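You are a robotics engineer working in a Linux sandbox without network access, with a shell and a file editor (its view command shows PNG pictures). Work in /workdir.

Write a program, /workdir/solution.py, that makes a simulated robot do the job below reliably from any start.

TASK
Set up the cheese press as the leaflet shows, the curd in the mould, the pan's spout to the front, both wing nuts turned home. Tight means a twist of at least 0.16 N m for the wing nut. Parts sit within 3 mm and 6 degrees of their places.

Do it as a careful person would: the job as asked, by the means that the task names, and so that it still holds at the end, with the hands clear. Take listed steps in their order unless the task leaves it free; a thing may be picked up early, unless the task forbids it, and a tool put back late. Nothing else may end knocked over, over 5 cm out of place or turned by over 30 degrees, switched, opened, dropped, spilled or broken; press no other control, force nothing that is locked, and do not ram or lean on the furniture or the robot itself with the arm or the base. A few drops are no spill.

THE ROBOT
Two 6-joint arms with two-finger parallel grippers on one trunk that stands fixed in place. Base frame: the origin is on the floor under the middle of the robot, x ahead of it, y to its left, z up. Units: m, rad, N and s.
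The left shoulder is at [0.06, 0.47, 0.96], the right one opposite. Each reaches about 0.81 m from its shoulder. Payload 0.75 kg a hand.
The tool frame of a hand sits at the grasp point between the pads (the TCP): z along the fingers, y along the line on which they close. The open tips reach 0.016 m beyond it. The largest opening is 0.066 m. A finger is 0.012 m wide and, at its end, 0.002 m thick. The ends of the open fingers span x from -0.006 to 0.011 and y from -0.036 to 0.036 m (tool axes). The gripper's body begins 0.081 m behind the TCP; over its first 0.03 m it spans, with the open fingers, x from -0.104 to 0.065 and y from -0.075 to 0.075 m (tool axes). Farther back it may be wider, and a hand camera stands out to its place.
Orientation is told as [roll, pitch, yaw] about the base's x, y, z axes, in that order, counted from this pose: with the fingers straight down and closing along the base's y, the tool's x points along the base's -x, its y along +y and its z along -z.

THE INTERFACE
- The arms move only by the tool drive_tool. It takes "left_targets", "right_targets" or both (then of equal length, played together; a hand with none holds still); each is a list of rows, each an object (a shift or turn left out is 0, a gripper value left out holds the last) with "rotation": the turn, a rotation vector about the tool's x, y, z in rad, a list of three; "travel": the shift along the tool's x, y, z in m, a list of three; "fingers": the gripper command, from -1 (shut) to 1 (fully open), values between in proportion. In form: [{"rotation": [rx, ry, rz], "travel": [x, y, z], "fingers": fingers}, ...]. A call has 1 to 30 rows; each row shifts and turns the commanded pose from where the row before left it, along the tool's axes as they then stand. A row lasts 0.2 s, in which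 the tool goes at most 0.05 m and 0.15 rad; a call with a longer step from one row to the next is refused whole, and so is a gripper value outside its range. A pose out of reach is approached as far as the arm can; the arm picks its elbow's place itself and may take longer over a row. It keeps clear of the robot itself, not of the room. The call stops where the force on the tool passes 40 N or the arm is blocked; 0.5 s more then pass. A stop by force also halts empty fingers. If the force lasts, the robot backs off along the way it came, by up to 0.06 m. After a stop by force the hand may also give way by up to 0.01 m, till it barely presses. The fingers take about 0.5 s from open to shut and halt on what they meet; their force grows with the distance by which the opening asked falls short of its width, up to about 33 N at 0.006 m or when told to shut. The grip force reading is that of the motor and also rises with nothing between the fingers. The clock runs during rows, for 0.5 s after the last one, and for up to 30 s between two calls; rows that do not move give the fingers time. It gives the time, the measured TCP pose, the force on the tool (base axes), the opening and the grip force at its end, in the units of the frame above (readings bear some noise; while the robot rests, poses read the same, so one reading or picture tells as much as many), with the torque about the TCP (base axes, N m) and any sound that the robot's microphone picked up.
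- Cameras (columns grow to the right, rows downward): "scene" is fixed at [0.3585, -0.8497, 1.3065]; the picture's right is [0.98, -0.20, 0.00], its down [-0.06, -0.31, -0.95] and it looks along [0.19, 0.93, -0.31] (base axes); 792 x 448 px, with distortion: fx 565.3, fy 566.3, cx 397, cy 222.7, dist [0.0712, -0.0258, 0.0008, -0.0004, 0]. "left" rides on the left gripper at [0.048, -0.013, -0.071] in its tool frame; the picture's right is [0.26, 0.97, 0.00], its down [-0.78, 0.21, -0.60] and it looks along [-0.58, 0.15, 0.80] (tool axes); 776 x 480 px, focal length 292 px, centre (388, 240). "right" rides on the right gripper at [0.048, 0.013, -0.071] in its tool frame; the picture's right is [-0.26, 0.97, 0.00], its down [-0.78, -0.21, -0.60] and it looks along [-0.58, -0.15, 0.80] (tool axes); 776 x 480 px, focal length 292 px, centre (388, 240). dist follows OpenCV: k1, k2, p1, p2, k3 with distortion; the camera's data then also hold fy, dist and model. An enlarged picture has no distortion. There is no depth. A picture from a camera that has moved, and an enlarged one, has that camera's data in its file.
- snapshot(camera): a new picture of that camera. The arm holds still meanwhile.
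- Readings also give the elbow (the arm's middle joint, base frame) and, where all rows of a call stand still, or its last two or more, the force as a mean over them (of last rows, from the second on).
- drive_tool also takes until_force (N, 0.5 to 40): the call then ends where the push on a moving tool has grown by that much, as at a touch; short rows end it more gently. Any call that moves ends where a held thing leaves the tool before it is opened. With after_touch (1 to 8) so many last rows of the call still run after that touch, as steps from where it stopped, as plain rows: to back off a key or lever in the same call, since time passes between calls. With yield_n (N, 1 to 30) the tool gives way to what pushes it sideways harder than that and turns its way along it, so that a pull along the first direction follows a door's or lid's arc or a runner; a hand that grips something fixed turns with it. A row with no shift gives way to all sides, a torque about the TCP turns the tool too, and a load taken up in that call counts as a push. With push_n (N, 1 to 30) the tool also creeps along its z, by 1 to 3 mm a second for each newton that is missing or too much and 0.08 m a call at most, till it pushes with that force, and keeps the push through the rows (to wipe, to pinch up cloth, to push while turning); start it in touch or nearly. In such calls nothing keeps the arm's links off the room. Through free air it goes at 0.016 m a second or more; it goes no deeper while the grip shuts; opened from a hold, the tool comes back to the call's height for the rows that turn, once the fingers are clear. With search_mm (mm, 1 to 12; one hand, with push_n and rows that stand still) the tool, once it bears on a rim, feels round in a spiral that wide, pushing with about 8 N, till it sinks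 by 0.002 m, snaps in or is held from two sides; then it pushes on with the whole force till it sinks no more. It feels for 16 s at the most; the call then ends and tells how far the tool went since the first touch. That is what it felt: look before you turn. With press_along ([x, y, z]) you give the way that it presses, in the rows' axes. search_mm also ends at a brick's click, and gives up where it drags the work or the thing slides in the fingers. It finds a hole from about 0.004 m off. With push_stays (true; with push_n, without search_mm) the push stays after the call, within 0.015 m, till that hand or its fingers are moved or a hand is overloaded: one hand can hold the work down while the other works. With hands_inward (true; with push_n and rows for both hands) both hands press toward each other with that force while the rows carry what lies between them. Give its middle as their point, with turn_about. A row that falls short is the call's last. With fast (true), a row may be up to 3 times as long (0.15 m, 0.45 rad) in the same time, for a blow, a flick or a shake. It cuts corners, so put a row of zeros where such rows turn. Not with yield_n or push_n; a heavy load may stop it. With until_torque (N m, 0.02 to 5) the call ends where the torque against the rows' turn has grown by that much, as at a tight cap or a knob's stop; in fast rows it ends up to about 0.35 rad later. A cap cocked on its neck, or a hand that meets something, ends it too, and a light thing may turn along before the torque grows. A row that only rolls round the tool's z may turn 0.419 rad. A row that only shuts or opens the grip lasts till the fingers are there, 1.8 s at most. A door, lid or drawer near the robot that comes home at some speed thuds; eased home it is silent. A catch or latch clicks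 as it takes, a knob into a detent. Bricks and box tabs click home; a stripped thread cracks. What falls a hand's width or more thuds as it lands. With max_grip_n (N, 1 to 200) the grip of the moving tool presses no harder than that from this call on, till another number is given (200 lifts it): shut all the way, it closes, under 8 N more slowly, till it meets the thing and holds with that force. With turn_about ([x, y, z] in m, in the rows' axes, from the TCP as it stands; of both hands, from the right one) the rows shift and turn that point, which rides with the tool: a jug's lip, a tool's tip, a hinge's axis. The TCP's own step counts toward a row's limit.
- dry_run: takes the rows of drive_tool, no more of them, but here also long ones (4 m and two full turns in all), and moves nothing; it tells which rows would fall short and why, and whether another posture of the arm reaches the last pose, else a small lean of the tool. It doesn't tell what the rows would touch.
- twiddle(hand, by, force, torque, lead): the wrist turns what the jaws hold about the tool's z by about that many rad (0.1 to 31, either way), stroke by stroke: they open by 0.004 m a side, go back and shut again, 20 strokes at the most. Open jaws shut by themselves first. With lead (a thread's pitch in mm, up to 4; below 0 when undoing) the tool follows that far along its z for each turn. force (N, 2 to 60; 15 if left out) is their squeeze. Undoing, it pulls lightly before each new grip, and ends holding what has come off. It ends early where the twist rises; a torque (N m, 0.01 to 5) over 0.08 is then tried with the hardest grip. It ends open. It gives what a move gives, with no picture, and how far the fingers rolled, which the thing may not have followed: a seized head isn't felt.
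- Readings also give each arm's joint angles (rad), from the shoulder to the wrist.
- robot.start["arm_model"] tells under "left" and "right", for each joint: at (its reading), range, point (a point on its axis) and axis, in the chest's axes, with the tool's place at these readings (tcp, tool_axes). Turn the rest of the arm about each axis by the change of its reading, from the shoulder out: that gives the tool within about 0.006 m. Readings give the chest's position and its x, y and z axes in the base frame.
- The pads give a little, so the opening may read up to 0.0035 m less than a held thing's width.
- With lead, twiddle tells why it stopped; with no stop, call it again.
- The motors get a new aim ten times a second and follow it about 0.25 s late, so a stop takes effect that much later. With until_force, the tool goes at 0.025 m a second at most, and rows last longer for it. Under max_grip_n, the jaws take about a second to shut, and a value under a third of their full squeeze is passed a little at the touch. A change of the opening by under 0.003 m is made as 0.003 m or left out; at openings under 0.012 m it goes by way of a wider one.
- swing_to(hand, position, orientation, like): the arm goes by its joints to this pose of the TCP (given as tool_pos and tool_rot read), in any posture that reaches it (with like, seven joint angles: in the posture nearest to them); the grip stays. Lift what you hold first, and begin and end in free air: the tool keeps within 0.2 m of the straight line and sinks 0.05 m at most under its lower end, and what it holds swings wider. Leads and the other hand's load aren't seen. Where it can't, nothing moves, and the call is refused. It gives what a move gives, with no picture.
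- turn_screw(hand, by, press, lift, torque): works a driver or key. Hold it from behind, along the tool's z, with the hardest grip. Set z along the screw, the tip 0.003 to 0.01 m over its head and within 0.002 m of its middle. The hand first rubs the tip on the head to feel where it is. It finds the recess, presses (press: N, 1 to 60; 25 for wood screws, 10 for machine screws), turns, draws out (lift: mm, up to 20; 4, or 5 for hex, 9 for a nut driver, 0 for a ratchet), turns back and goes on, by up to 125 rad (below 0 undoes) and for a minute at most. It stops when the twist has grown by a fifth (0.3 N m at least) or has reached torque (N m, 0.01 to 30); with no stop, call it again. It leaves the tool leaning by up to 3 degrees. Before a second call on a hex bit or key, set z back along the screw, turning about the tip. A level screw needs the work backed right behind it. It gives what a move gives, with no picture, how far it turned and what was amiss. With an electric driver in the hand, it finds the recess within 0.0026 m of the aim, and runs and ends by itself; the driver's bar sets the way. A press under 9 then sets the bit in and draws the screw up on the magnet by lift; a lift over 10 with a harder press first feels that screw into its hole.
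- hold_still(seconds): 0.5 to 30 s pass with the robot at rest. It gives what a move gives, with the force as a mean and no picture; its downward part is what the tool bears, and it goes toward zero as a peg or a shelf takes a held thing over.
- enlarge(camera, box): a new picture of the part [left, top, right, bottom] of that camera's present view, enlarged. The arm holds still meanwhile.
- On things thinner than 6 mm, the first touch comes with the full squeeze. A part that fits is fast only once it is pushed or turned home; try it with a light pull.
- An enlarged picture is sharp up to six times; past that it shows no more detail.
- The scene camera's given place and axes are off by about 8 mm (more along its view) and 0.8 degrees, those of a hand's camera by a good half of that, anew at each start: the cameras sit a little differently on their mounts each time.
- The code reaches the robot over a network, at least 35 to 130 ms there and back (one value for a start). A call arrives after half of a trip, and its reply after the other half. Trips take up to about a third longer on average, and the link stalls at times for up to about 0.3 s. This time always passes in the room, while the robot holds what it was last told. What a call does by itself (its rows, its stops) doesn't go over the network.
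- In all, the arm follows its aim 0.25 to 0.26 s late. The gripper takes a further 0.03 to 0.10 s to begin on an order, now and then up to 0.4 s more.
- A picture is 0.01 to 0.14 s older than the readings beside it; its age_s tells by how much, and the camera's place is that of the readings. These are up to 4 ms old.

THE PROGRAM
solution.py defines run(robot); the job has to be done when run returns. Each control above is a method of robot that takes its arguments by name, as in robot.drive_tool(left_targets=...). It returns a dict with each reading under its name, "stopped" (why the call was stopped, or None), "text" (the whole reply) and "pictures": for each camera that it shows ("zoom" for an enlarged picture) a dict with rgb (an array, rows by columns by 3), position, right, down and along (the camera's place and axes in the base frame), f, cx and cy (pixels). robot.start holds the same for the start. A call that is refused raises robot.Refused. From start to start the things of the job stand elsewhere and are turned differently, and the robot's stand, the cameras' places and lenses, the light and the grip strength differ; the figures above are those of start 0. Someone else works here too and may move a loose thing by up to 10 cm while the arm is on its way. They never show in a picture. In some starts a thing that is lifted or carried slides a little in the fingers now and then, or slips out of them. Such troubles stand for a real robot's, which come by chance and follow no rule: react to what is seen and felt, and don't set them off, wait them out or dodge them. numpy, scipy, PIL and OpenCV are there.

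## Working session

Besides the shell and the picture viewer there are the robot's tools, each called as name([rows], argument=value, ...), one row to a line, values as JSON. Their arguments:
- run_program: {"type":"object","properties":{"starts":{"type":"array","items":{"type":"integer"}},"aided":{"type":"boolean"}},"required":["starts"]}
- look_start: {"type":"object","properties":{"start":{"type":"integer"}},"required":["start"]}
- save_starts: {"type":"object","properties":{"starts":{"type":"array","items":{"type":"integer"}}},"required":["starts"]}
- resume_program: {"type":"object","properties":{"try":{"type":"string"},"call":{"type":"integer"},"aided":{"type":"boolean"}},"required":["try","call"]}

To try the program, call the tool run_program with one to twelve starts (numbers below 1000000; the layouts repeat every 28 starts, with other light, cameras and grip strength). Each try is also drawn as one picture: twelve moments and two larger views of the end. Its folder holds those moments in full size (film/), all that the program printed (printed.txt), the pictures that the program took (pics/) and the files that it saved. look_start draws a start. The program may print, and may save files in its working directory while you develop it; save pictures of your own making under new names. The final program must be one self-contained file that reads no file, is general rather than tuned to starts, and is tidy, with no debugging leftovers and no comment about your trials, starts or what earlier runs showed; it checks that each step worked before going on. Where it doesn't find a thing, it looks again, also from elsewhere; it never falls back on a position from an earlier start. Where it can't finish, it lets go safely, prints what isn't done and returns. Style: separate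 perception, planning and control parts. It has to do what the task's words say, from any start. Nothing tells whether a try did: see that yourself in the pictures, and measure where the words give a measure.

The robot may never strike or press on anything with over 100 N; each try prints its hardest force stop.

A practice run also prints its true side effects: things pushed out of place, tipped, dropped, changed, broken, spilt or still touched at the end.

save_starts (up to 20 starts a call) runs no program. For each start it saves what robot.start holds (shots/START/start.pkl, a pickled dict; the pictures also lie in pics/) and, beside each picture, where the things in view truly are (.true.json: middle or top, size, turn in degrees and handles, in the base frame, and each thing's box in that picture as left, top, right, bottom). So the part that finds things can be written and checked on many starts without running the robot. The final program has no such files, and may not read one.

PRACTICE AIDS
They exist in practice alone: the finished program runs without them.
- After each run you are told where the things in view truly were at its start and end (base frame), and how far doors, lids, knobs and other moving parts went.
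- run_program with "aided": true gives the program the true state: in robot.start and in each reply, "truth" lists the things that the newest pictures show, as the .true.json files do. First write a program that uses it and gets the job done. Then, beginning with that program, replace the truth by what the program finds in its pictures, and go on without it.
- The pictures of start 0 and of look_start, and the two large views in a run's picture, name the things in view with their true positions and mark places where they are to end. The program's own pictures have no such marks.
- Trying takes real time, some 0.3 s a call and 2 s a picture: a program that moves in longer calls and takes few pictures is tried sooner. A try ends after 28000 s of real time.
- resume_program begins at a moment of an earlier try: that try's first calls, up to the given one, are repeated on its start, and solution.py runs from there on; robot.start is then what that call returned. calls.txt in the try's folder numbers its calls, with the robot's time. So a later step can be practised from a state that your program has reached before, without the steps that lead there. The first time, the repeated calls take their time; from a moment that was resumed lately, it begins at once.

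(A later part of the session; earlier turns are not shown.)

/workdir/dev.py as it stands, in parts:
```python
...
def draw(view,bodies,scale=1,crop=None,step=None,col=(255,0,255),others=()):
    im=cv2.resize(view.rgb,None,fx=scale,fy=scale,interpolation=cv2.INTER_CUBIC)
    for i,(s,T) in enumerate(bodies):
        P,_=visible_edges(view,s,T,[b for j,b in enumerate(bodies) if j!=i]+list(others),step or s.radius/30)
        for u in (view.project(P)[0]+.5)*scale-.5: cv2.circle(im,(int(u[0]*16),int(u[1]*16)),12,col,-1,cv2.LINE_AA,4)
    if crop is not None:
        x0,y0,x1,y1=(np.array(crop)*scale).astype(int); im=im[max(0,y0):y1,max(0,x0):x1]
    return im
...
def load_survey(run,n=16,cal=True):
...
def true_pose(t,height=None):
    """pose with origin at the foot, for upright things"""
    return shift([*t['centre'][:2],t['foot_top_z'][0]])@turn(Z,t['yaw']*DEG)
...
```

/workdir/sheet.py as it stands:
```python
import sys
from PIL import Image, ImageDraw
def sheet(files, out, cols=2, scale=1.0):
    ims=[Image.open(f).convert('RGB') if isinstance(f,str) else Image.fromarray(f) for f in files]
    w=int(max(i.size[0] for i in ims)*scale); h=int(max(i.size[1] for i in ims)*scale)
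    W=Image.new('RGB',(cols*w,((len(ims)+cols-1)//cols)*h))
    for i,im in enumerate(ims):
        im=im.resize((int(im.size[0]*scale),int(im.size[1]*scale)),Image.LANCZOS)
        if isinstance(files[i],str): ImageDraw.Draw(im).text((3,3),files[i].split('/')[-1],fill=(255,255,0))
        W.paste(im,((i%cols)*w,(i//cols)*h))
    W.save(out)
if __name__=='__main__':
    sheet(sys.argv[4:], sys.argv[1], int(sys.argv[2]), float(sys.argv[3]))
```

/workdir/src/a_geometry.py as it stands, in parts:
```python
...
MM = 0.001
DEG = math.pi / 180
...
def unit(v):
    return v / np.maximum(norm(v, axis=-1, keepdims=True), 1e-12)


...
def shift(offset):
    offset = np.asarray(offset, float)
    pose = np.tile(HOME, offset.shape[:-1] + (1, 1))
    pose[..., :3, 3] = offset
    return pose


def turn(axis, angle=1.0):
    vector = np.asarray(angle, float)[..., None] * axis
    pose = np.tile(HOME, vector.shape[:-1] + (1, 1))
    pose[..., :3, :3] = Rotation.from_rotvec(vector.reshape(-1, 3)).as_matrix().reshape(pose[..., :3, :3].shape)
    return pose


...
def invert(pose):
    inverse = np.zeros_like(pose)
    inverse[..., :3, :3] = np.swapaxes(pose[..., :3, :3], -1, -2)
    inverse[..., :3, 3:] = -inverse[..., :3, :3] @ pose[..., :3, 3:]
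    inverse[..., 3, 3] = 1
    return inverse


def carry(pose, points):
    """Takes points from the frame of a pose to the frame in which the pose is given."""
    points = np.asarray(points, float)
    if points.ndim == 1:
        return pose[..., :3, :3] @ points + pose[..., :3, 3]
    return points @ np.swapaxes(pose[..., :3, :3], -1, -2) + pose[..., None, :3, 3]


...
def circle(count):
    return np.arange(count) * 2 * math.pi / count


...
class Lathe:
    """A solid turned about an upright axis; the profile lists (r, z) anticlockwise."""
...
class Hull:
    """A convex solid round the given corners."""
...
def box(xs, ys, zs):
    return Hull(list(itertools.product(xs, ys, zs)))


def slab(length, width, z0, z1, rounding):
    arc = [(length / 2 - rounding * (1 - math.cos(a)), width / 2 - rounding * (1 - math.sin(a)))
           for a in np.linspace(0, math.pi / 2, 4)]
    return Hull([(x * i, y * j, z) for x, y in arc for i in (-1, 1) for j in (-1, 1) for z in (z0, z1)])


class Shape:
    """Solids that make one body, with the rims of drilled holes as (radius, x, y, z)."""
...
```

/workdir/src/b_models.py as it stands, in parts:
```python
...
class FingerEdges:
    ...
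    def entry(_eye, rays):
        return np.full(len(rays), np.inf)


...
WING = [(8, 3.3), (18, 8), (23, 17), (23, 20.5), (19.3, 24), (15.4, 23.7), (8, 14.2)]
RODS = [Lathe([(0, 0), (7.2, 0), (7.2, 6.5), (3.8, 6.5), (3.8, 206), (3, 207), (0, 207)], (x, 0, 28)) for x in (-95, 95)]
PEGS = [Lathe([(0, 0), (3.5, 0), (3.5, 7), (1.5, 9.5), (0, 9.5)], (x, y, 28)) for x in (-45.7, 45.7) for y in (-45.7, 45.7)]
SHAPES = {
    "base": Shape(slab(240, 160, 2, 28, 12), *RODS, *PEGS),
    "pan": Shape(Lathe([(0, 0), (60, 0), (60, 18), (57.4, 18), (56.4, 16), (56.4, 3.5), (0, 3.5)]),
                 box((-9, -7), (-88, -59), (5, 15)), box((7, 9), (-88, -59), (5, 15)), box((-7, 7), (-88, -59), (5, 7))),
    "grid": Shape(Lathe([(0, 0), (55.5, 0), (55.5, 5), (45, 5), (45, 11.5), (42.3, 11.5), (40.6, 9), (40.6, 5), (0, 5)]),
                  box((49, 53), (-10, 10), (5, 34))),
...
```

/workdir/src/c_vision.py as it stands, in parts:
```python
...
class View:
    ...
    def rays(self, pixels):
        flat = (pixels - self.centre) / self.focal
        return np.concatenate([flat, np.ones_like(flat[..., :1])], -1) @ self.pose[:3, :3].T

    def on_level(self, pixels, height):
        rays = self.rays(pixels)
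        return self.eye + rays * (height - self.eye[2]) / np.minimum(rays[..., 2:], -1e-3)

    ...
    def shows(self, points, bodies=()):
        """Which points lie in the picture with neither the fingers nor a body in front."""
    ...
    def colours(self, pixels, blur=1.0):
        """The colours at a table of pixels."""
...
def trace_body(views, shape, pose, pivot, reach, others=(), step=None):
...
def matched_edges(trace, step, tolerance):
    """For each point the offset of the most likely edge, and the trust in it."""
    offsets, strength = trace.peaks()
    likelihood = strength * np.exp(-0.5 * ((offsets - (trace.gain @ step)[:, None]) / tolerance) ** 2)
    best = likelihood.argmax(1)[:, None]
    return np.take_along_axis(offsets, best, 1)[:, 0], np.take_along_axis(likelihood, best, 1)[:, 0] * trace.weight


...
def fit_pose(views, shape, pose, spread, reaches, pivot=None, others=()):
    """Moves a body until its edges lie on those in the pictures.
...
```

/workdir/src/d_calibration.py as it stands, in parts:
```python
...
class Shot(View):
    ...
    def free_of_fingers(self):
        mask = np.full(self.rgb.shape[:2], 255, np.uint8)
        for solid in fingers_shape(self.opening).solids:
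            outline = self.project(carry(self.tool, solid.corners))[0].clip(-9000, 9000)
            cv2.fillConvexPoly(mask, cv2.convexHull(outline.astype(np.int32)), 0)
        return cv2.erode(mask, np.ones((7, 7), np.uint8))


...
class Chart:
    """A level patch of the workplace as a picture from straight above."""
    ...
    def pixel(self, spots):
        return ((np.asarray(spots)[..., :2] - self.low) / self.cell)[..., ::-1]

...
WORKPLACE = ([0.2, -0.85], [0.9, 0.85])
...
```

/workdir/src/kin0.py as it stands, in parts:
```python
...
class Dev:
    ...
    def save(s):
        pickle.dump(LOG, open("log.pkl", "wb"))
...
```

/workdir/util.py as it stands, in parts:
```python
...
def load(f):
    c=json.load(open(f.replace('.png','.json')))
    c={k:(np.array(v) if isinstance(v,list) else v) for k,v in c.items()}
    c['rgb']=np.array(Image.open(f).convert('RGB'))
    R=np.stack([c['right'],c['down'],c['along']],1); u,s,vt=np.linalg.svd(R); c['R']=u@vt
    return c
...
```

View /tmp/s.png

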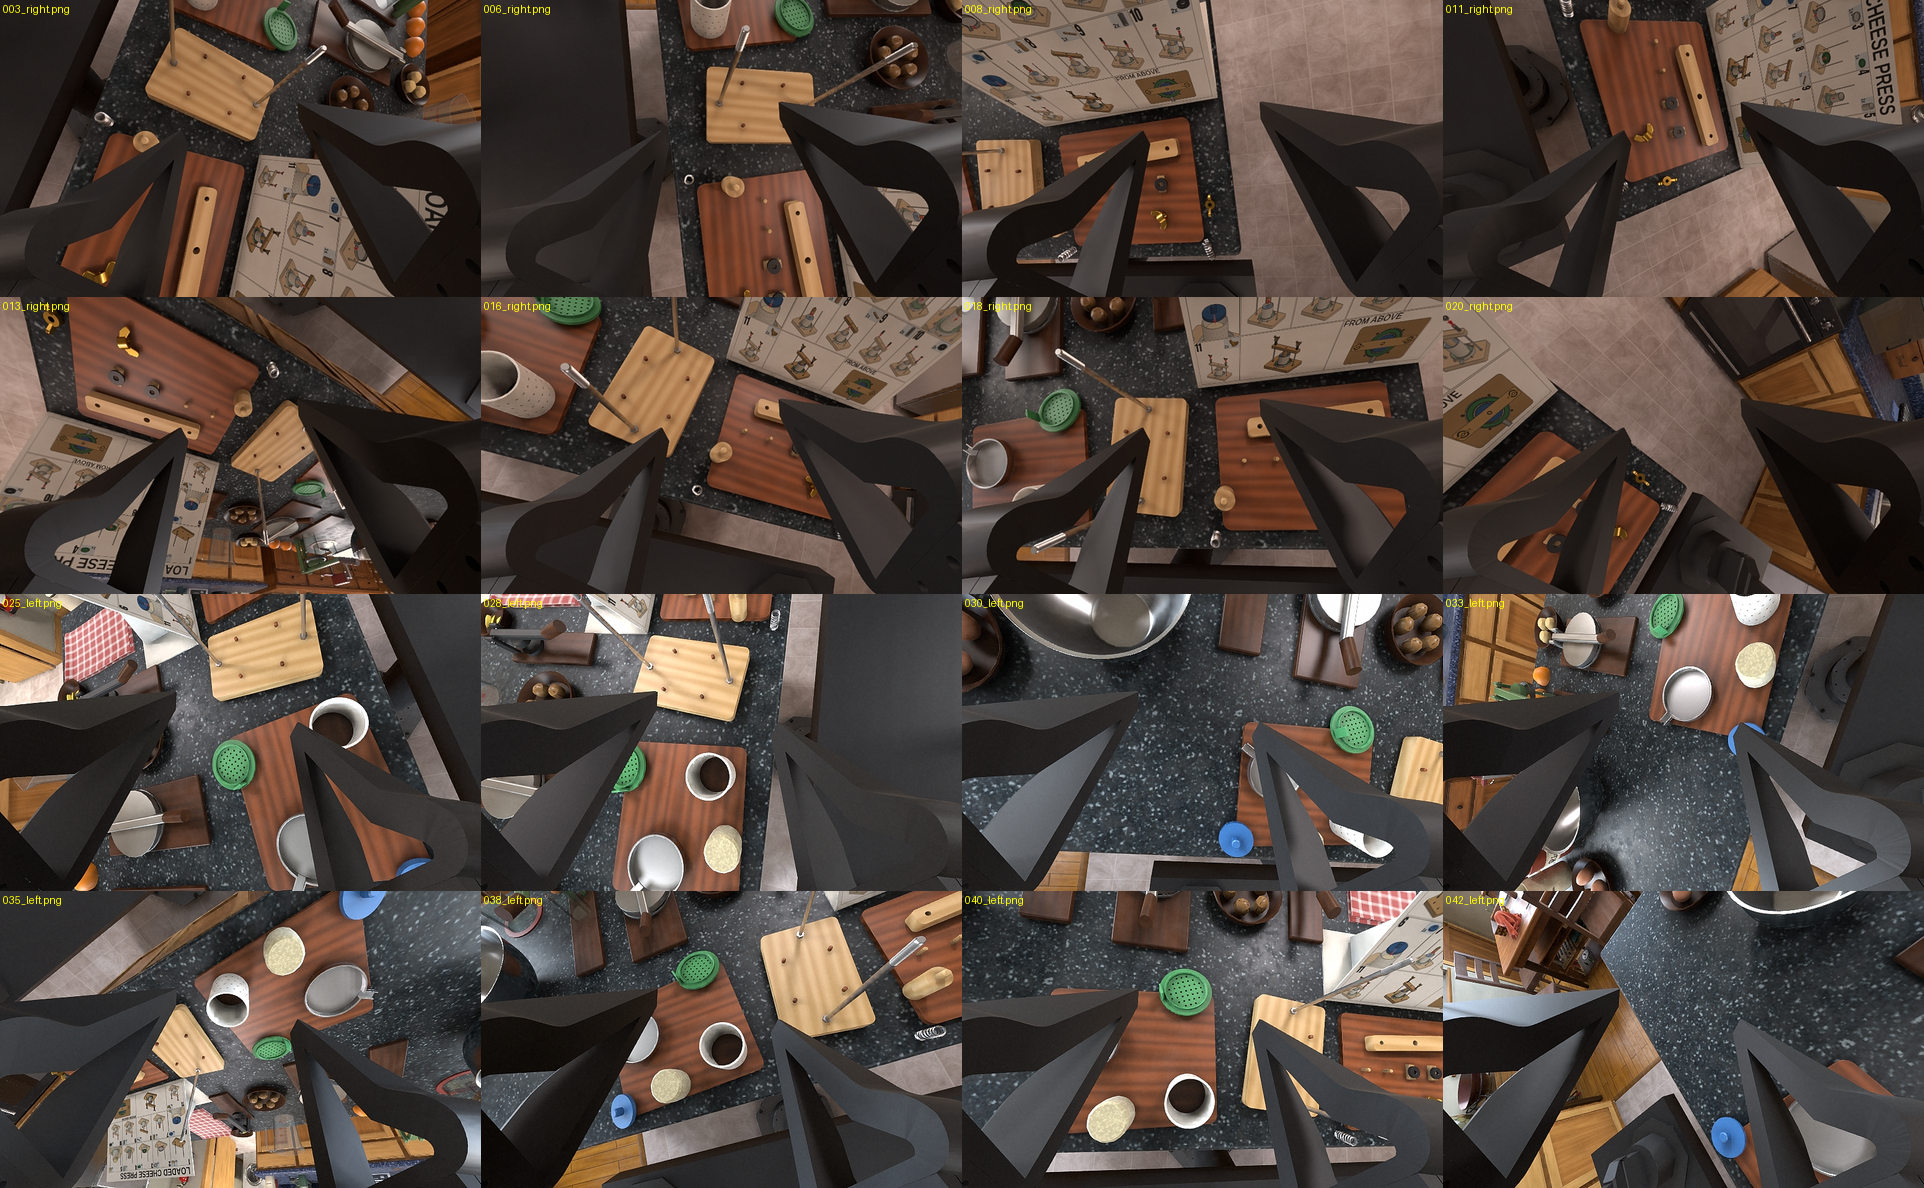

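```bash
cd /workdir && cat >> dev.py <<'E'
KIND={'press base':'base','drip pan':'pan','draining grid':'grid','cheese mould':'mould','wrapped curd':'curd','follower disc':'follower','pusher block':'pusher','pressure bar':'bar','press spring':'spring','spring washer':'washer','wing nut':'nut','press parts board':'board','dairy board':'board'}
def survey_run(s): return ('010' if s<6 else '013' if s<17 else '019')+'_start%d'%s
def all_truth(s):
    T={}
    for c in ('scene','left','right'):
        f=f'/workdir/shots/{s%28}/pics/000_{c}.true.json'
        if os.path.exists(f):
            for t in json.load(open(f))['things']:
                if t['name'] in KIND: T[(t['name'],tuple(t['centre']))]=t
    return list(T.values())
E
cat > t16.py <<'E'
import os; os.environ['OMP_NUM_THREADS']='1'; os.environ['OPENBLAS_NUM_THREADS']='1'
exec(open('dev.py').read()); cv2.setNumThreads(1)
out=[]
for s in map(int,sys.argv[1:]):
    arms,shots,h=load_survey(survey_run(s)); B=[]
    for t in all_truth(s):
        k=KIND[t['name']]; T=true_pose(t)
        if k=='pan': T=T@shift([0,.014,0])
        if t['tilt']>3: B.append((k,T,0)); continue
        T[2,3]+=h-.915
        T,sup=fit_pose(shots,SHAPES[k],T,np.r_[5e-3,5e-3,2e-3,.01,.01,.03],np.array([10,5,2.5,1.5])*MM,others=[(SHAPES[a],b) for a,b,_ in B] if k=='board' else ())
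        B.append((k,T,sup))
    print(s,len(B),' '.join('%s%.2f'%(k[:3],u) for k,T,u in B),flush=True)
    for i,v in enumerate(shots):
        px=np.stack(np.meshgrid(np.arange(2,776,3.),np.arange(2,480,3.)),-1).reshape(-1,2); R=v.rays(px)
        D=np.array([SHAPES[k].entry(carry(invert(T),v.eye),R@T[:3,:3]) for k,T,_ in B]); lab=D.argmin(0); lab[np.isinf(D.min(0))]=-1
        g=v.on_level(px,h); bx=min(T[0,3] for k,T,_ in B if k=='board'); by=[T[1,3] for k,T,_ in B if k=='board']
        lab[(lab<0)&(abs(g[:,0]-bx)<.14)&(g[:,1]>min(by)-.2)&(g[:,1]<max(by)+.2)]=-2
        free=v.free_of_fingers()[px[:,1].astype(int),px[:,0].astype(int)]>0
        free&=-unit(R)[:,2]>.55
        col=v.colours(px[None],2)[0]
        for j in range(-2,len(B)):
            m=(lab==j)&free
            if j==-1 or m.sum()<8 or (j>=0 and B[j][2]<.3): continue
            out.append((s,i,'counter' if j<0 else B[j][0],col[m][np.random.permutation(m.sum())[:300]]))
pickle.dump(out,open('/tmp/col%s.pkl'%sys.argv[1],'wb'))
E
time (python3 t16.py $(seq 0 2 27) > /tmp/c1.txt & python3 t16.py $(seq 1 2 27) > /tmp/c2.txt; wait); cat /tmp/c1.txt /tmp/c2.txt | sort -n
```

```text
0 16 bas0.66 pan0.56 gri0.57 mou0.58 cur0.56 fol0.69 pus0.67 bar0.81 spr0.64 was0.69 spr0.00 was0.68 nut0.00 nut0.55 boa0.77 boa0.77
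1 16 bas0.65 pan0.57 gri0.58 mou0.56 cur0.57 fol0.00 pus0.00 bar0.83 spr0.62 was0.70 spr0.62 was0.65 nut0.52 nut0.00 boa0.84 boa0.77Traceback (most recent call last):
  File "/workdir/t16.py", line 21, in <module>
    col=v.colours(px[None],2)[0]
        ~~~~~~~~~^^^^^^^^^^^^
  File "/workdir/src/c_vision.py", line 53, in colours
    return cv2.remap(self._blurred[level], np.float32(pixels), None, cv2.INTER_LINEAR,
           ~~~~~~~~~^^^^^^^^^^^^^^^^^^^^^^^^^^^^^^^^^^^^^^^^^^^^^^^^^^^^^^^^^^^^^^^^^^
                     borderMode=cv2.BORDER_REPLICATE)
                     ^^^^^^^^^^^^^^^^^^^^^^^^^^^^^^^^
cv2.error: OpenCV(4.12.0) /io/opencv/modules/imgproc/src/imgwarp.cpp:1713: error: (-215:Assertion failed) dst.cols < SHRT_MAX && dst.rows < SHRT_MAX && src.cols < SHRT_MAX && src.rows < SHRT_MAX in function 'remap'

Traceback (most recent call last):
  File "/workdir/t16.py", line 21, in <module>
    col=v.colours(px[None],2)[0]
        ~~~~~~~~~^^^^^^^^^^^^
  File "/workdir/src/c_vision.py", line 53, in colours
    return cv2.remap(self._blurred[level], np.float32(pixels), None, cv2.INTER_LINEAR,
           ~~~~~~~~~^^^^^^^^^^^^^^^^^^^^^^^^^^^^^^^^^^^^^^^^^^^^^^^^^^^^^^^^^^^^^^^^^^
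cv2.error: OpenCV(4.12.0) /io/opencv/modules/imgproc/src/imgwarp.cpp:1713: error: (-215:Assertion failed) dst.cols < SHRT_MAX && dst.rows < SHRT_MAX && src.cols < SHRT_MAX && src.rows < SHRT_MAX in function 'remap'


real	0m8.404s
user	0m14.158s
sys	0m1.755s
```

```bash
cd /workdir && sed -i 's/col=v.colours(px\[None\],2)\[0\]/col=v.colours(px.reshape(160,-1,2),2).reshape(-1,3)/' t16.py && time (python3 t16.py $(seq 0 2 27) > /tmp/c1.txt & python3 t16.py $(seq 1 2 27) > /tmp/c2.txt; wait); cat /tmp/c1.txt /tmp/c2.txt | sort -n | sed 's/0\././g' | cut -c1-130
cat > t17.py <<'E'
exec(open('dev.py').read())
D=pickle.load(open('/tmp/col0.pkl','rb'))+pickle.load(open('/tmp/col1.pkl','rb'))
def tone(c): 
    l=np.log(c+8); return np.stack([l[...,1],l[...,0]-l[...,1],l[...,2]-l[...,1]],-1)
ref={}
for s,i,k,c in D:
    if k=='board' and len(c)>200: ref[s,i]=np.median(tone(c),0)
R=np.array(list(ref.values())); print('board abs',R.mean(0),R.std(0),R.min(0),R.max(0))
cnt={(s,i):np.median(tone(c),0) for s,i,k,c in D if k=='counter' and len(c)>200}
R=np.array(list(cnt.values())); print('counter abs',R.mean(0),R.std(0),R.min(0),R.max(0))
cols=dict(counter=(0,0,0),board=(160,60,40),base=(255,200,0),bar=(255,150,0),pusher=(200,150,90),nut=(255,0,0),curd=(180,200,0),grid=(0,180,0),follower=(0,0,255),mould=(0,200,200),pan=(130,130,130),spring=(255,0,255),washer=(100,0,160))
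im=np.full((700,1800,3),255,np.uint8)
for k in cols:
    A=np.concatenate([tone(c) for s,i,kk,c in D if kk==k and (s,i) in ref]); Rr=np.concatenate([tone(c)-ref[s,i] for s,i,kk,c in D if kk==k and (s,i) in ref])
    q=lambda a:(np.median(a,0),(np.percentile(a,84,axis=0)-np.percentile(a,16,axis=0))/2)
    print('%-9s'%k,len(A),'abs',*q(A),'rel',*q(Rr))
    for j in np.random.permutation(len(A))[:700]:
        a=A[j];r=Rr[j]
        cv2.circle(im,(int(250+a[1]*350),int(350-a[2]*300)),1,cols[k],-1)
        cv2.circle(im,(int(1050+r[1]*350),int(400-r[2]*300)),1,cols[k],-1)
        cv2.circle(im,(int(1700+r[1]*350),int(400-r[0]*220)),1,cols[k],-1)
Image.fromarray(im).save('/tmp/s.png')
E
python3 t17.py
```

```text
0 16 bas.66 pan.56 gri.57 mou.58 cur.56 fol.69 pus.67 bar.81 spr.64 was.69 spr.00 was.68 nut.00 nut.55 boa.77 boa.77
1 16 bas.65 pan.57 gri.58 mou.56 cur.57 fol.00 pus.00 bar.83 spr.62 was.70 spr.62 was.65 nut.52 nut.00 boa.84 boa.77
2 16 bas.60 pan.48 gri.53 mou.46 cur.52 fol.56 pus.65 bar.78 spr.58 was.66 spr.63 was.61 nut.00 nut.00 boa.81 boa.76
3 16 bas.65 pan.58 gri.60 mou.56 cur.58 fol.69 pus.67 bar.77 spr.61 was.63 spr.61 was.65 nut.00 nut.00 boa.83 boa.82
4 16 bas.62 pan.52 gri.56 mou.55 cur.55 fol.00 pus.65 bar.81 spr.65 was.69 spr.62 was.68 nut.00 nut.00 boa.79 boa.73
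5 16 bas.63 pan.56 gri.56 mou.56 cur.61 fol.00 pus.62 bar.00 spr.62 was.66 spr.50 was.63 nut.00 nut.46 boa.79 boa.78
6 16 bas.58 pan.49 gri.50 mou.46 cur.50 fol.00 pus.00 bar.70 spr.54 was.58 spr.54 was.64 nut.00 nut.48 boa.73 boa.75
7 16 bas.64 pan.59 gri.59 mou.60 cur.58 fol.00 pus.66 bar.80 spr.62 was.65 spr.62 was.67 nut.47 nut.00 boa.80 boa.78
8 16 bas.67 pan.53 gri.60 mou.53 cur.57 fol.67 pus.63 bar.81 spr.65 was.68 spr.00 was.65 nut.00 nut.00 boa.80 boa.78
9 16 bas.57 pan.41 gri.39 mou.54 cur.52 fol.58 pus.44 bar.63 spr.56 was.54 spr.66 was.58 nut.46 nut.00 boa.68 boa.63
10 16 bas.67 pan.61 gri.62 mou.57 cur.63 fol.00 pus.63 bar.81 spr.64 was.65 spr.67 was.66 nut.00 nut.00 boa.80 boa.79
11 15 bas.64 pan.56 gri.00 mou.56 cur.63 fol.00 pus.65 bar.81 spr.62 was.67 spr.52 was.64 nut.00 nut.00 boa.76
12 16 bas.65 pan.54 gri.60 mou.60 cur.62 fol.00 pus.64 bar.77 spr.57 was.65 spr.61 was.63 nut.00 nut.00 boa.79 boa.81
13 15 bas.64 pan.57 gri.59 mou.56 cur.59 fol.00 pus.59 bar.82 spr.63 was.67 spr.62 was.63 nut.00 nut.00 boa.75
14 16 bas.57 pan.46 gri.47 mou.48 cur.46 fol.54 pus.00 bar.71 spr.53 was.58 spr.00 was.59 nut.42 nut.00 boa.67 boa.73
15 16 bas.62 pan.56 gri.57 mou.57 cur.56 fol.00 pus.58 bar.74 spr.59 was.58 spr.00 was.56 nut.00 nut.00 boa.76 boa.77
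16 16 bas.62 pan.48 gri.51 mou.47 cur.51 fol.00 pus.61 bar.82 spr.00 was.67 spr.67 was.66 nut.53 nut.00 boa.81 boa.72
17 16 bas.68 pan.61 gri.00 mou.59 cur.60 fol.00 pus.69 bar.85 spr.00 was.68 spr.69 was.68 nut.00 nut.56 boa.88 boa.76
18 15 bas.66 pan.63 gri.63 mou.61 cur.59 fol.67 pus.64 bar.82 spr.62 was.66 spr.62 was.64 nut.00 nut.00 boa.79
19 15 bas.66 pan.55 gri.59 mou.58 cur.56 fol.00 pus.65 bar.77 spr.51 was.66 spr.62 was.67 nut.56 nut.00 boa.73
20 16 bas.63 pan.48 gri.51 mou.49 cur.55 fol.00 pus.63 bar.74 spr.59 was.65 spr.55 was.64 nut.00 nut.00 boa.79 boa.74
21 15 bas.59 pan.51 gri.54 mou.51 cur.55 fol.58 pus.67 bar.79 spr.61 was.65 spr.60 was.65 nut.00 nut.00 boa.80
22 16 bas.63 pan.57 gri.00 mou.53 cur.61 fol.00 pus.64 bar.77 spr.56 was.62 spr.61 was.60 nut.48 nut.00 boa.76 boa.69
23 16 bas.61 pan.48 gri.00 mou.50 cur.52 fol.59 pus.62 bar.00 spr.59 was.60 spr.52 was.67 nut.00 nut.00 boa.66 boa.79
24 16 bas.64 pan.59 gri.60 mou.57 cur.00 fol.00 pus.65 bar.75 spr.00 was.62 spr.63 was.62 nut.00 nut.00 boa.77 boa.78
25 16 bas.68 pan.57 gri.60 mou.56 cur.57 fol.68 pus.00 bar.81 spr.67 was.66 spr.58 was.71 nut.00 nut.00 boa.80 boa.83
26 16 bas.62 pan.50 gri.56 mou.55 cur.55 fol.58 pus.00 bar.82 spr.00 was.65 spr.64 was.65 nut.52 nut.00 boa.77 boa.74
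27 16 bas.64 pan.59 gri.58 mou.62 cur.57 fol.00 pus.64 bar.77 spr.51 was.64 spr.55 was.62 nut.44 nut.00 boa.80 boa.78
board abs [ 4.35  0.41 -0.26] [0.14 0.06 0.07] [ 3.95  0.17 -0.48] [ 4.89  0.58 -0.03]
counter abs [ 3.97 -0.05  0.02] [0.16 0.04 0.04] [ 3.56 -0.21 -0.16] [4.49 0.08 0.17]
counter   123370 abs [ 3.96 -0.05  0.02] [0.29 0.06 0.05] rel [-0.38 -0.46  0.28] [0.27 0.08 0.08]
board     172307 abs [ 4.33  0.41 -0.27] [0.24 0.09 0.1 ] rel [-0.    0.   -0.01] [0.19 0.07 0.08]
base      94040 abs [ 5.02  0.18 -0.3 ] [0.2  0.04 0.07] rel [ 0.68 -0.23 -0.04] [0.18 0.05 0.08]
bar       69294 abs [ 4.98  0.19 -0.32] [0.25 0.03 0.05] rel [ 0.67 -0.21 -0.06] [0.25 0.05 0.07]
pusher    22260 abs [ 4.85  0.19 -0.32] [0.23 0.05 0.06] rel [ 0.52 -0.21 -0.06] [0.23 0.06 0.07]
nut       3117 abs [ 4.31  0.29 -0.79] [0.46 0.1  0.14] rel [-0.02 -0.09 -0.54] [0.44 0.11 0.15]
curd      32688 abs [ 5.2   0.03 -0.17] [0.19 0.03 0.05] rel [ 0.85 -0.37  0.09] [0.17 0.05 0.06]
grid      56317 abs [ 4.84 -0.52 -0.37] [0.21 0.1  0.07] rel [ 0.5  -0.92 -0.12] [0.2  0.12 0.07]
follower  8378 abs [ 4.7  -0.48  0.42] [0.17 0.08 0.04] rel [ 0.33 -0.89  0.66] [0.15 0.11 0.08]
mould     49636 abs [ 5.    0.01 -0.03] [0.39 0.04 0.05] rel [ 0.64 -0.38  0.21] [0.39 0.05 0.07]
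pan       43293 abs [ 4.85  0.01 -0.  ] [0.37 0.05 0.05] rel [ 0.5  -0.4   0.25] [0.34 0.07 0.06]
spring    13532 abs [ 4.71  0.02 -0.  ] [0.34 0.07 0.05] rel [ 0.37 -0.37  0.25] [0.34 0.08 0.07]
washer    11254 abs [ 4.07  0.07 -0.05] [0.27 0.06 0.06] rel [-0.27 -0.32  0.2 ] [0.21 0.07 0.08]
real	2m11.454s
user	4m14.052s
sys	0m3.102s
```

View /tmp/s.png

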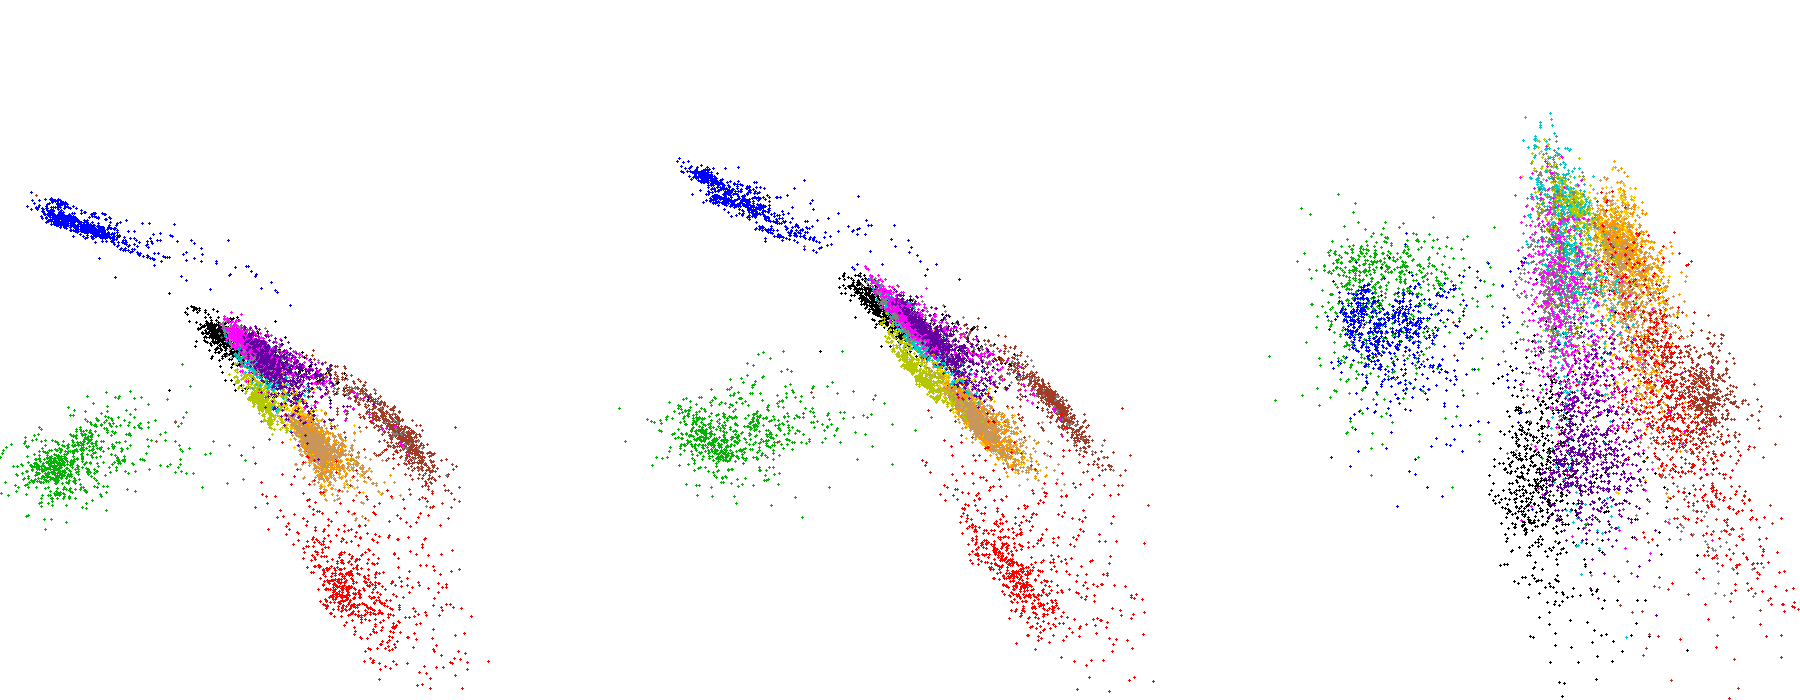

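```bash
cd /workdir && cat > t17.py <<'E'
exec(open('dev.py').read())
D=pickle.load(open('/tmp/col0.pkl','rb'))+pickle.load(open('/tmp/col1.pkl','rb'))
M=np.array([[0,1,0],[.5,0,-.5],[.5,-1,.5]]).T
for k in 'counter washer board base bar pusher nut curd grid follower mould pan spring'.split():
    A=np.concatenate([np.log(c+8)@M for s,i,kk,c in D if kk==k])
    print('%-9s'%k,np.median(A,0),((np.percentile(A,95,axis=0)-np.percentile(A,5,axis=0))/3.3).round(3).tolist())
E
python3 t17.py
python3 - <<'E'
import json,numpy as np
exec(open('/workdir/dev.py').read())
for s in range(28):
    print(s,' '.join('%s:t%d z%.0f'%(KIND[t['name']],t['tilt'],(t['foot_top_z'][0]-.915)*1e3) for t in all_truth(s) if 3<t['tilt']<87 or t['tilt']>93))
E
```

```text
counter   [ 3.96 -0.04 -0.01] [0.312, 0.073, 0.027]
washer    [4.07 0.06 0.01] [0.27, 0.057, 0.024]
board     [4.33 0.34 0.07] [0.285, 0.097, 0.03]
base      [ 5.02  0.24 -0.06] [0.239, 0.058, 0.025]
bar       [ 4.98  0.26 -0.06] [0.258, 0.042, 0.021]
pusher    [ 4.85  0.26 -0.06] [0.245, 0.051, 0.024]
nut       [ 4.3   0.54 -0.24] [0.464, 0.118, 0.075]
curd      [ 5.2   0.1  -0.07] [0.21, 0.039, 0.021]
grid      [ 4.84 -0.07 -0.45] [0.218, 0.05, 0.078]
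follower  [ 4.68 -0.45 -0.03] [0.196, 0.069, 0.031]
mould     [ 5.    0.02 -0.01] [0.439, 0.043, 0.014]
pan       [4.85 0.01 0.  ] [0.446, 0.093, 0.027]
spring    [4.71 0.01 0.01] [0.326, 0.064, 0.021]
0 
1 follower:t11 z-1
2 
3 
4 follower:t17 z-3
5 follower:t12 z-1 bar:t11 z0
6 follower:t13 z-3
7 follower:t14 z-4
8 
9 
10 follower:t12 z-2
11 grid:t8 z0 follower:t12 z-3
12 follower:t14 z-1
13 follower:t15 z-4
14 
15 follower:t10 z-3
16 follower:t17 z-3
17 grid:t10 z-3 follower:t16 z0
18 
19 follower:t15 z-3
20 follower:t9 z-2
21 
22 grid:t10 z-4 follower:t16 z-4
23 grid:t9 z-2 bar:t21 z0
24 curd:t21 z-6 follower:t9 z-1
25 
26 
27 follower:t11 z-2
```

```bash
cd /workdir && python3 - <<'E'
import re
s=open('src/b_models.py').read()
s=s[:s.index('SHAPES = {')]+'''RESTS = [box((-17, 17), (y - 6, y + 6), (10, 18)) for y in (-20, -85)]
STAKES = [Lathe([(0, 0), (3, 0), (3, 16), (0, 16)], (0, y, 10)) for y in (40, 90)]
UPRIGHT, ON_ITS_SIDE, UPSIDE_DOWN = turn(X, np.array([0, 90, 180]) * DEG)


@dataclass(eq=False)
class Kind:
    """A kind of thing. Its shape repeats after a turn by the period (0: round), and if reversible, upside down."""
    name: str
    material: str
    shape: Shape
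    period: float = 0.0
    reversible: bool = False
    rests: tuple = (UPRIGHT,)


BASE = Kind("base", "wood", Shape(slab(240, 160, 2, 28, 12), *RODS, *PEGS), math.pi)
PAN = Kind("pan", "pale", Shape(
    Lathe([(0, 0), (60, 0), (60, 18), (57.4, 18), (56.4, 16), (56.4, 3.5), (0, 3.5)]),
    box((-9, -7), (-88, -59), (5, 15)), box((7, 9), (-88, -59), (5, 15)), box((-7, 7), (-88, -59), (5, 7))), 2 * math.pi)
GRID = Kind("grid", "green", Shape(
    Lathe([(0, 0), (55.5, 0), (55.5, 5), (45, 5), (45, 11.5), (42.3, 11.5), (40.6, 9), (40.6, 5), (0, 5)]),
    box((49, 53), (-10, 10), (5, 34))), 2 * math.pi)
MOULD = Kind("mould", "pale", Shape(Lathe([(36, 0), (39, 0), (39, 75), (36.7, 75), (36, 73)])), reversible=True)
CURD = Kind("curd", "curd", Shape(Lathe([(0, 0), (29, 0), (32, 4), (32, 51), (28, 55), (0, 55)])), reversible=True)
FOLLOWER = Kind("follower", "blue", Shape(Lathe([(0, 0), (35.5, 0), (35.5, 10), (9, 10), (9, 26), (7, 28), (0, 28)])))
PUSHER = Kind("pusher", "wood", Shape(
    Lathe([(11, 0), (18, 0), (18, 50), (6, 50), (6, 62), (4, 64), (0, 64), (0, 21), (9.7, 21), (9.7, 1.5)])),
    rests=(UPRIGHT, ON_ITS_SIDE))
BAR = Kind("bar", "wood", Shape(slab(232, 36, 0, 20, 6), holes=[(5, -95, 0, 20), (5, 95, 0, 20), (6.5, 0, 0, 20)]),
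           math.pi, reversible=True)
SPRING = Kind("spring", "pale", Shape(Lathe([(6.4, 0), (9, 0), (9, 40), (6.4, 40)])), reversible=True,
              rests=(UPRIGHT, ON_ITS_SIDE))
WASHER = Kind("washer", "dark", Shape(Lathe([(4.25, 0), (13, 0), (13, 5), (5, 5), (4.25, 4.2)])), reversible=True)
NUT = Kind("nut", "brass", Shape(Lathe([(5, 0), (9, 0), (9, 14), (5, 14), (4.2, 13), (4.2, 1)]),
                                 *[Hull([(side * x, y, z) for x, z in WING for y in (-2, 2)]) for side in (-1, 1)]),
           math.pi, rests=(UPRIGHT, ON_ITS_SIDE))
BOARD = Kind("board", "board", Shape(slab(270, 320, 0, 10, 15)), math.pi)
'''
open('src/b_models.py','w').write(s)
E
cat >> dev.py <<'E'
KINDS={k.name:k for k in (BASE,PAN,GRID,MOULD,CURD,FOLLOWER,PUSHER,BAR,SPRING,WASHER,NUT,BOARD)}
SHAPES={n:k.shape for n,k in KINDS.items()}
E
cat > src/e_search.py <<'E'


# ---- Finding things: colours say where to look, edges say what is there -----------------

# The mean and the spread of a material's log brightness, warmth and purple tint.
MATERIALS = {"dark": [(4.0, -0.02, 0.0), (0.35, 0.08, 0.03)], "board": [(4.35, 0.34, 0.07), (0.3, 0.1, 0.035)],
             "wood": [(4.95, 0.25, -0.06), (0.3, 0.06, 0.03)], "brass": [(4.4, 0.52, -0.23), (0.5, 0.13, 0.08)],
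             "curd": [(5.2, 0.1, -0.07), (0.25, 0.045, 0.025)], "green": [(4.8, -0.07, -0.45), (0.3, 0.07, 0.1)],
             "blue": [(4.7, -0.45, -0.03), (0.3, 0.09, 0.04)], "pale": [(4.95, 0.01, 0.0), (0.4, 0.06, 0.025)]}


def material_odds(rgb):
    tone = np.log(np.float32(rgb) + 8) @ np.float32([[0, 1, 0], [0.5, 0, -0.5], [0.5, -1, 0.5]]).T
    odds = np.array([(1 + (((tone - mean) / spread) ** 2).sum(-1) / 8) ** -6 for mean, spread in np.float32([*MATERIALS.values()])])
    return odds / (odds.sum(0) + 1e-5)


def best_views(shots, point, count):
    """The shots that show a point largest and most from above."""
    shown = [shot for shot in shots if shot.shows(point[None])[0]]
    return sorted(shown, key=lambda shot: -shot.focal * (shot.eye - point)[2] / norm(shot.eye - point) ** 2)[:count]


def edge_support(views, shape, pose, others=()):
    trace = trace_body(views, shape, pose, pose, 2 * MM, others)
    return matched_edges(trace, np.zeros(6), 1.2)[1].sum() / trace.weight.sum() if trace else 0.0


class Survey:
    """Each material's share in what the shots show of every spot just above the counter."""
    LEVEL, CELL = 16 * MM, 2 * MM

    def __init__(self, shots, height):
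        self.shots, self.height, self.chart = shots, height, Chart(*WORKPLACE, self.CELL)
        self.seen = np.zeros(self.chart.spots.shape[:2], np.float32)
        votes = np.zeros((len(MATERIALS), *self.seen.shape), np.float32)
        for shot in shots:
            picture, quality = self.chart.draw(shot, height + self.LEVEL)
            shown = quality > 0.4
            votes[:, shown] += material_odds(cv2.GaussianBlur(picture, (0, 0), 0.8)[shown]) * quality[shown] ** 4
            self.seen[shown] += quality[shown] ** 4
        self.share = dict(zip(MATERIALS, votes / (self.seen + 0.02)))

    def stencil(self, shape, orientation):
        """Weighs a thing's outline from above against a band round it."""
        half = math.ceil(shape.radius / self.CELL) + 6
        spots = (np.indices((2 * half + 1,) * 2).reshape(2, -1).T - half) * self.CELL
        eye = shape.centre + 50 * orientation[2, :3]
        inside = np.isfinite(shape.entry(eye, np.insert(spots, 2, -50, axis=1) @ orientation[:3, :3]))
        inside = np.float32(inside.reshape(2 * half + 1, -1))
        band = cv2.dilate(inside, np.ones((11, 11))) - cv2.dilate(inside, np.ones((3, 3)))
        return inside / inside.sum() - band / band.sum()

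    def guesses(self, kind, count):
        """The likeliest poses of a thing by its colour and outline, with their scores."""
        found = []
        for rest in kind.rests:
            period = 2 * math.pi if rest is ON_ITS_SIDE else kind.period
            stencil = self.stencil(kind.shape, rest)
            steps = max(1, round(period * kind.shape.radius / (12 * MM)))
            yaws = np.arange(steps) * period / steps
            scores = np.array([cv2.filter2D(self.share[kind.material], -1, cv2.warpAffine(
                stencil, cv2.getRotationMatrix2D((len(stencil) // 2,) * 2, yaw / DEG, 1), stencil.shape)) for yaw in yaws])
            best = scores.max(0)
            for row, column in np.argwhere((best == cv2.dilate(best, np.ones((15, 15)))) & (best > 0.1)):
                pose = turn(Z, yaws[scores[:, row, column].argmax()]) @ rest @ shift(-kind.shape.centre)
                foot = self.height + 5 * MM - carry(pose, kind.shape.corners)[:, 2].min()
                found.append((best[row, column], shift([*self.chart.spots[row, column], foot]) @ pose))
        return sorted(found, key=lambda guess: -guess[0])[:count]
E
cat > t18.py <<'E'
import os; os.environ['OMP_NUM_THREADS']='1'; os.environ['OPENBLAS_NUM_THREADS']='1'
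exec(open('dev.py').read()); cv2.setNumThreads(1)
for s in map(int,sys.argv[1:]):
    arms,shots,h=load_survey(survey_run(s)); t0=time.time(); S=Survey(shots,h); t1=time.time(); TT=all_truth(s); o=[]
    for k in KINDS.values():
        G=S.guesses(k,30); C=np.array([carry(T,k.shape.centre)[:2] for _,T in G]); hit=np.zeros(len(G),bool); r=[]
        for t in TT:
            if KIND[t['name']]==k.name:
                m=norm(C-t['centre'][:2],axis=1)<.02; hit|=m
                r.append('%d:%.2f'%(m.argmax(),G[m.argmax()][0]) if m.any() else 'MISS')
        o.append(k.name[:3]+' '+','.join(r)+'/%.2f'%max([g[0] for g,x in zip(G,hit) if not x]+[0]))
    print(s,'%.0f+%.0fs'%(t1-t0,time.time()-t1),' '.join(o).replace('0.','.'),flush=True)
E
time (python3 t18.py $(seq 0 2 27) > /tmp/c1.txt & python3 t18.py $(seq 1 2 27) > /tmp/c2.txt; wait); cat /tmp/c1.txt /tmp/c2.txt | sort -n
```

```text
0 2+23s bas 0:.46/.36 pan 0:.75/.71 gri 0:.92/.00 mou 0:.34/.19 cur 0:.47/.41 fol 0:.94/.00 pus 1:.46/.48 bar 0:.50/.43 spr 0:.55,2:.47/.54 was 6:.41,5:.41/.51 nut 0:.86,1:.73/.44 boa 0:.60,1:.51/.51
1 3+23s bas 2:.45/.46 pan 0:.71/.44 gri 0:.96/.00 mou 0:.26/.16 cur 0:.46/.20 fol 0:.94/.00 pus 0:.76/.55 bar 0:.60/.43 spr 0:.53,2:.49/.50 was 0:.64,1:.59/.45 nut 1:.77,0:.85/.47 boa 0:.67,2:.50/.54
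2 3+23s bas 0:.49/.46 pan 0:.74/.37 gri 0:.97/.00 mou 0:.26/.18 cur 0:.49/.45 fol 0:.92/.12 pus 2:.48/.55 bar 0:.62/.44 spr 3:.46,15:.38/.60 was 0:.87,1:.83/.49 nut 0:.84,1:.82/.42 boa 0:.64,2:.47/.48
3 2+22s bas 0:.50/.43 pan 0:.79/.39 gri 0:.92/.00 mou 0:.32/.20 cur 0:.55/.10 fol 0:.87/.14 pus 0:.65/.62 bar 0:.70/.46 spr 1:.59,3:.53/.61 was 1:.67,0:.67/.52 nut 0:.88,1:.87/.55 boa 2:.55,0:.75/.63
4 2+22s bas 0:.42/.24 pan 0:.73/.70 gri 0:.94/.00 mou 1:.28/.29 cur 0:.52/.14 fol 0:.87/.14 pus 0:.67/.56 bar 0:.68/.37 spr 1:.56,2:.54/.61 was 1:.73,0:.76/.54 nut 1:.85,0:.85/.52 boa 0:.76,2:.44/.48
5 2+22s bas 0:.45/.43 pan 0:.71/.34 gri 0:.92/.00 mou 0:.29/.14 cur 0:.28/.12 fol 0:.88/.10 pus 0:.58/.46 bar 0:.54/.40 spr 1:.51,7:.41/.51 was 1:.65,0:.69/.49 nut 0:.81,1:.74/.45 boa 0:.78,2:.48/.49
6 2+21s bas 0:.45/.41 pan 0:.72/.69 gri 0:.89/.00 mou 0:.16/.16 cur 0:.54/.14 fol 0:.90/.00 pus 0:.77/.60 bar 0:.72/.39 spr 6:.48,1:.53/.60 was 1:.70,0:.70/.52 nut 0:.87,1:.82/.55 boa 0:.72,1:.56/.55
7 2+20s bas 0:.58/.26 pan 0:.75/.71 gri 0:.91/.00 mou 0:.29/.18 cur 0:.44/.00 fol 0:.92/.14 pus 2:.60/.61 bar 0:.75/.42 spr 6:.43,5:.43/.53 was 1:.73,0:.75/.51 nut 1:.75,0:.85/.45 boa 0:.71,2:.54/.56
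8 2+20s bas 0:.53/.46 pan 0:.70/.68 gri 0:.91/.00 mou 0:.31/.22 cur 0:.52/.00 fol 0:.97/.11 pus 0:.63/.59 bar 0:.67/.47 spr 3:.48,MISS/.56 was 1:.78,0:.78/.49 nut 0:.88,1:.87/.48 boa 0:.70,3:.53/.55
9 2+20s bas 0:.51/.46 pan MISS/.70 gri 0:.94/.00 mou 0:.28/.16 cur 0:.50/.00 fol MISS/.95 pus 0:.59/.56 bar 0:.59/.39 spr 2:.48,1:.49/.53 was 1:.79,0:.80/.46 nut 1:.80,0:.87/.45 boa 0:.71,1:.48/.40
10 2+22s bas 0:.49/.47 pan 0:.78/.41 gri 0:.96/.00 mou 0:.30/.18 cur MISS/.52 fol 0:.92/.00 pus 0:.62/.53 bar 0:.58/.43 spr 2:.60,0:.65/.60 was 1:.76,0:.77/.58 nut 0:.88,1:.84/.45 boa 0:.78,1:.56/.48
11 2+22s bas 0:.48/.47 pan 0:.76/.44 gri 0:.90/.00 mou 0:.32/.20 cur 0:.50/.00 fol 0:.94/.00 pus 0:.61/.55 bar 0:.55/.40 spr 19:.36,0:.59/.59 was 1:.71,0:.74/.54 nut 0:.86,1:.80/.44 boa 0:.67/.58
12 2+23s bas 0:.50/.48 pan 0:.67/.64 gri 0:.93/.00 mou 0:.32/.26 cur 0:.52/.00 fol 0:.90/.14 pus 1:.63/.64 bar 0:.73/.46 spr 7:.43,8:.42/.55 was 0:.62,1:.60/.48 nut 0:.89,1:.85/.46 boa 2:.47,0:.74/.55
13 3+22s bas 0:.49/.45 pan 0:.67/.64 gri 0:.93/.00 mou 0:.32/.16 cur 0:.55/.10 fol 0:.93/.14 pus 0:.65/.54 bar 0:.58/.44 spr 0:.63,1:.60/.47 was 1:.63,0:.64/.45 nut 0:.86,1:.75/.50 boa 2:.48/.67
14 2+20s bas 0:.45/.43 pan 0:.64/.36 gri 0:.84/.00 mou 0:.25/.15 cur 0:.61/.00 fol 0:.81/.00 pus 0:.59/.56 bar 0:.61/.41 spr 14:.37,2:.51/.61 was 1:.70,0:.74/.39 nut 2:.64,0:.80/.43 boa 2:.50,0:.69/.57
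15 2+20s bas 0:.50/.47 pan 0:.74/.36 gri 0:.96/.00 mou 0:.35/.17 cur 0:.48/.00 fol 0:.93/.00 pus 0:.65/.61 bar 0:.65/.46 spr 2:.46,8:.37/.55 was 0:.73,1:.71/.49 nut 0:.84,1:.71/.43 boa 0:.73,1:.50/.38
16 2+20s bas 0:.56/.46 pan 0:.64/.62 gri 0:.95/.00 mou 0:.25/.17 cur 0:.50/.00 fol 0:.90/.00 pus 0:.61/.58 bar 0:.67/.43 spr 2:.41,1:.41/.43 was 1:.81,0:.83/.54 nut 1:.79,0:.87/.43 boa 0:.69,2:.54/.56
17 2+20s bas 0:.53/.28 pan 0:.81/.36 gri 0:.88/.00 mou 0:.31/.18 cur 0:.54/.00 fol 0:.89/.00 pus 3:.50/.58 bar 0:.67/.42 spr 8:.38,2:.47/.54 was 5:.47,10:.45/.53 nut 1:.82,0:.87/.53 boa 0:.72,1:.56/.46
18 2+18s bas 0:.54/.46 pan 0:.70/.39 gri 0:.97/.00 mou 0:.28/.16 cur 0:.50/.00 fol 0:.97/.00 pus 2:.52/.56 bar 0:.65/.42 spr 0:.68,3:.48/.55 was 0:.74,1:.73/.56 nut 1:.88,0:.90/.52 boa 0:.70/.49
19 2+21s bas 0:.50/.45 pan 0:.76/.72 gri 0:.95/.00 mou 0:.34/.17 cur 0:.42/.00 fol 0:.92/.00 pus 0:.63/.55 bar 0:.58/.42 spr 18:.33,10:.39/.58 was 1:.70,0:.72/.48 nut 1:.76,0:.88/.54 boa 3:.49/.64
20 2+19s bas 0:.48/.43 pan 0:.65/.62 gri 0:.95/.00 mou 0:.26/.21 cur 0:.45/.40 fol 0:.92/.13 pus 0:.55/.54 bar 0:.60/.41 spr 3:.45,1:.49/.50 was 0:.71,1:.67/.48 nut 1:.80,0:.81/.50 boa 0:.63,1:.53/.51
21 2+18s bas 0:.49/.46 pan 0:.74/.40 gri 0:.85/.00 mou 0:.31/.16 cur 0:.53/.00 fol 0:.92/.00 pus 0:.62/.57 bar 0:.65/.39 spr 21:.36,0:.60/.59 was 1:.69,0:.69/.51 nut 0:.90,1:.88/.46 boa 0:.66/.54
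22 1+19s bas 0:.54/.46 pan 0:.63/.61 gri 0:.91/.00 mou 0:.29/.14 cur MISS/.53 fol 0:.91/.00 pus 0:.58/.58 bar 0:.65/.46 spr 3:.46,0:.63/.58 was 0:.81,1:.80/.49 nut 1:.78,0:.85/.46 boa 0:.67,1:.58/.53
23 2+18s bas 0:.53/.48 pan 0:.76/.35 gri 0:.79/.00 mou 0:.33/.18 cur 0:.47/.00 fol 0:.89/.00 pus 2:.65/.68 bar 0:.89/.39 spr 1:.58,6:.51/.64 was 0:.68,1:.67/.53 nut 0:.91,1:.85/.54 boa 2:.54,0:.80/.56
24 2+21s bas MISS/.41 pan 0:.76/.32 gri 0:.93/.00 mou 0:.26/.20 cur 0:.48/.38 fol 0:.91/.13 pus 27:.24/.43 bar 7:.23/.34 spr 12:.34,3:.42/.55 was 2:.44,13:.36/.53 nut 0:.60,2:.55/.59 boa 0:.63,1:.50/.47
25 2+18s bas 0:.56/.45 pan 0:.78/.74 gri 0:.92/.00 mou 0:.28/.18 cur 0:.55/.00 fol 0:.92/.16 pus 0:.75/.60 bar 0:.69/.42 spr 0:.61,2:.52/.57 was 1:.64,0:.66/.47 nut 1:.84,0:.90/.48 boa 2:.51,0:.74/.59
26 2+17s bas 0:.60/.46 pan 0:.73/.32 gri 0:.90/.00 mou 0:.26/.17 cur 0:.39/.00 fol 0:.95/.00 pus 0:.85/.59 bar 0:.66/.45 spr 6:.45,14:.40/.61 was 0:.61,1:.54/.47 nut 1:.76,0:.88/.40 boa 0:.70,1:.51/.50
27 2+18s bas 0:.52/.44 pan 0:.75/.43 gri 0:.90/.00 mou 0:.27/.16 cur 0:.61/.00 fol 0:.93/.12 pus 0:.71/.59 bar 0:.69/.38 spr 8:.44,2:.48/.59 was 0:.80,1:.74/.48 nut 1:.81,0:.83/.52 boa 0:.71,3:.53/.55
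real	5m20.929s
user	10m2.803s
sys	0m29.287s
```

```bash
cd /workdir && cat > t19.py <<'E'
exec(open('dev.py').read())
I=[]
PAL=np.float32([(0,0,0),(130,50,30),(230,170,90),(255,0,0),(255,255,0),(0,200,0),(0,0,255),(255,255,255)])
for s in map(int,sys.argv[1:]):
    arms,shots,h=load_survey(survey_run(s)); S=Survey(shots,h)
    im=np.uint8(np.dstack(list(S.share.values()))@PAL).copy()
    for t in all_truth(s): cv2.circle(im,tuple(S.chart.pixel(t['centre']).round().astype(int).tolist()),2,(255,0,255),-1)
    I.append(im[::-1,::-1].copy())
sheet(I,'/tmp/s.png',2)
E
python3 t19.py 9 24 8 10 21 19
```

```text
(no output)
```

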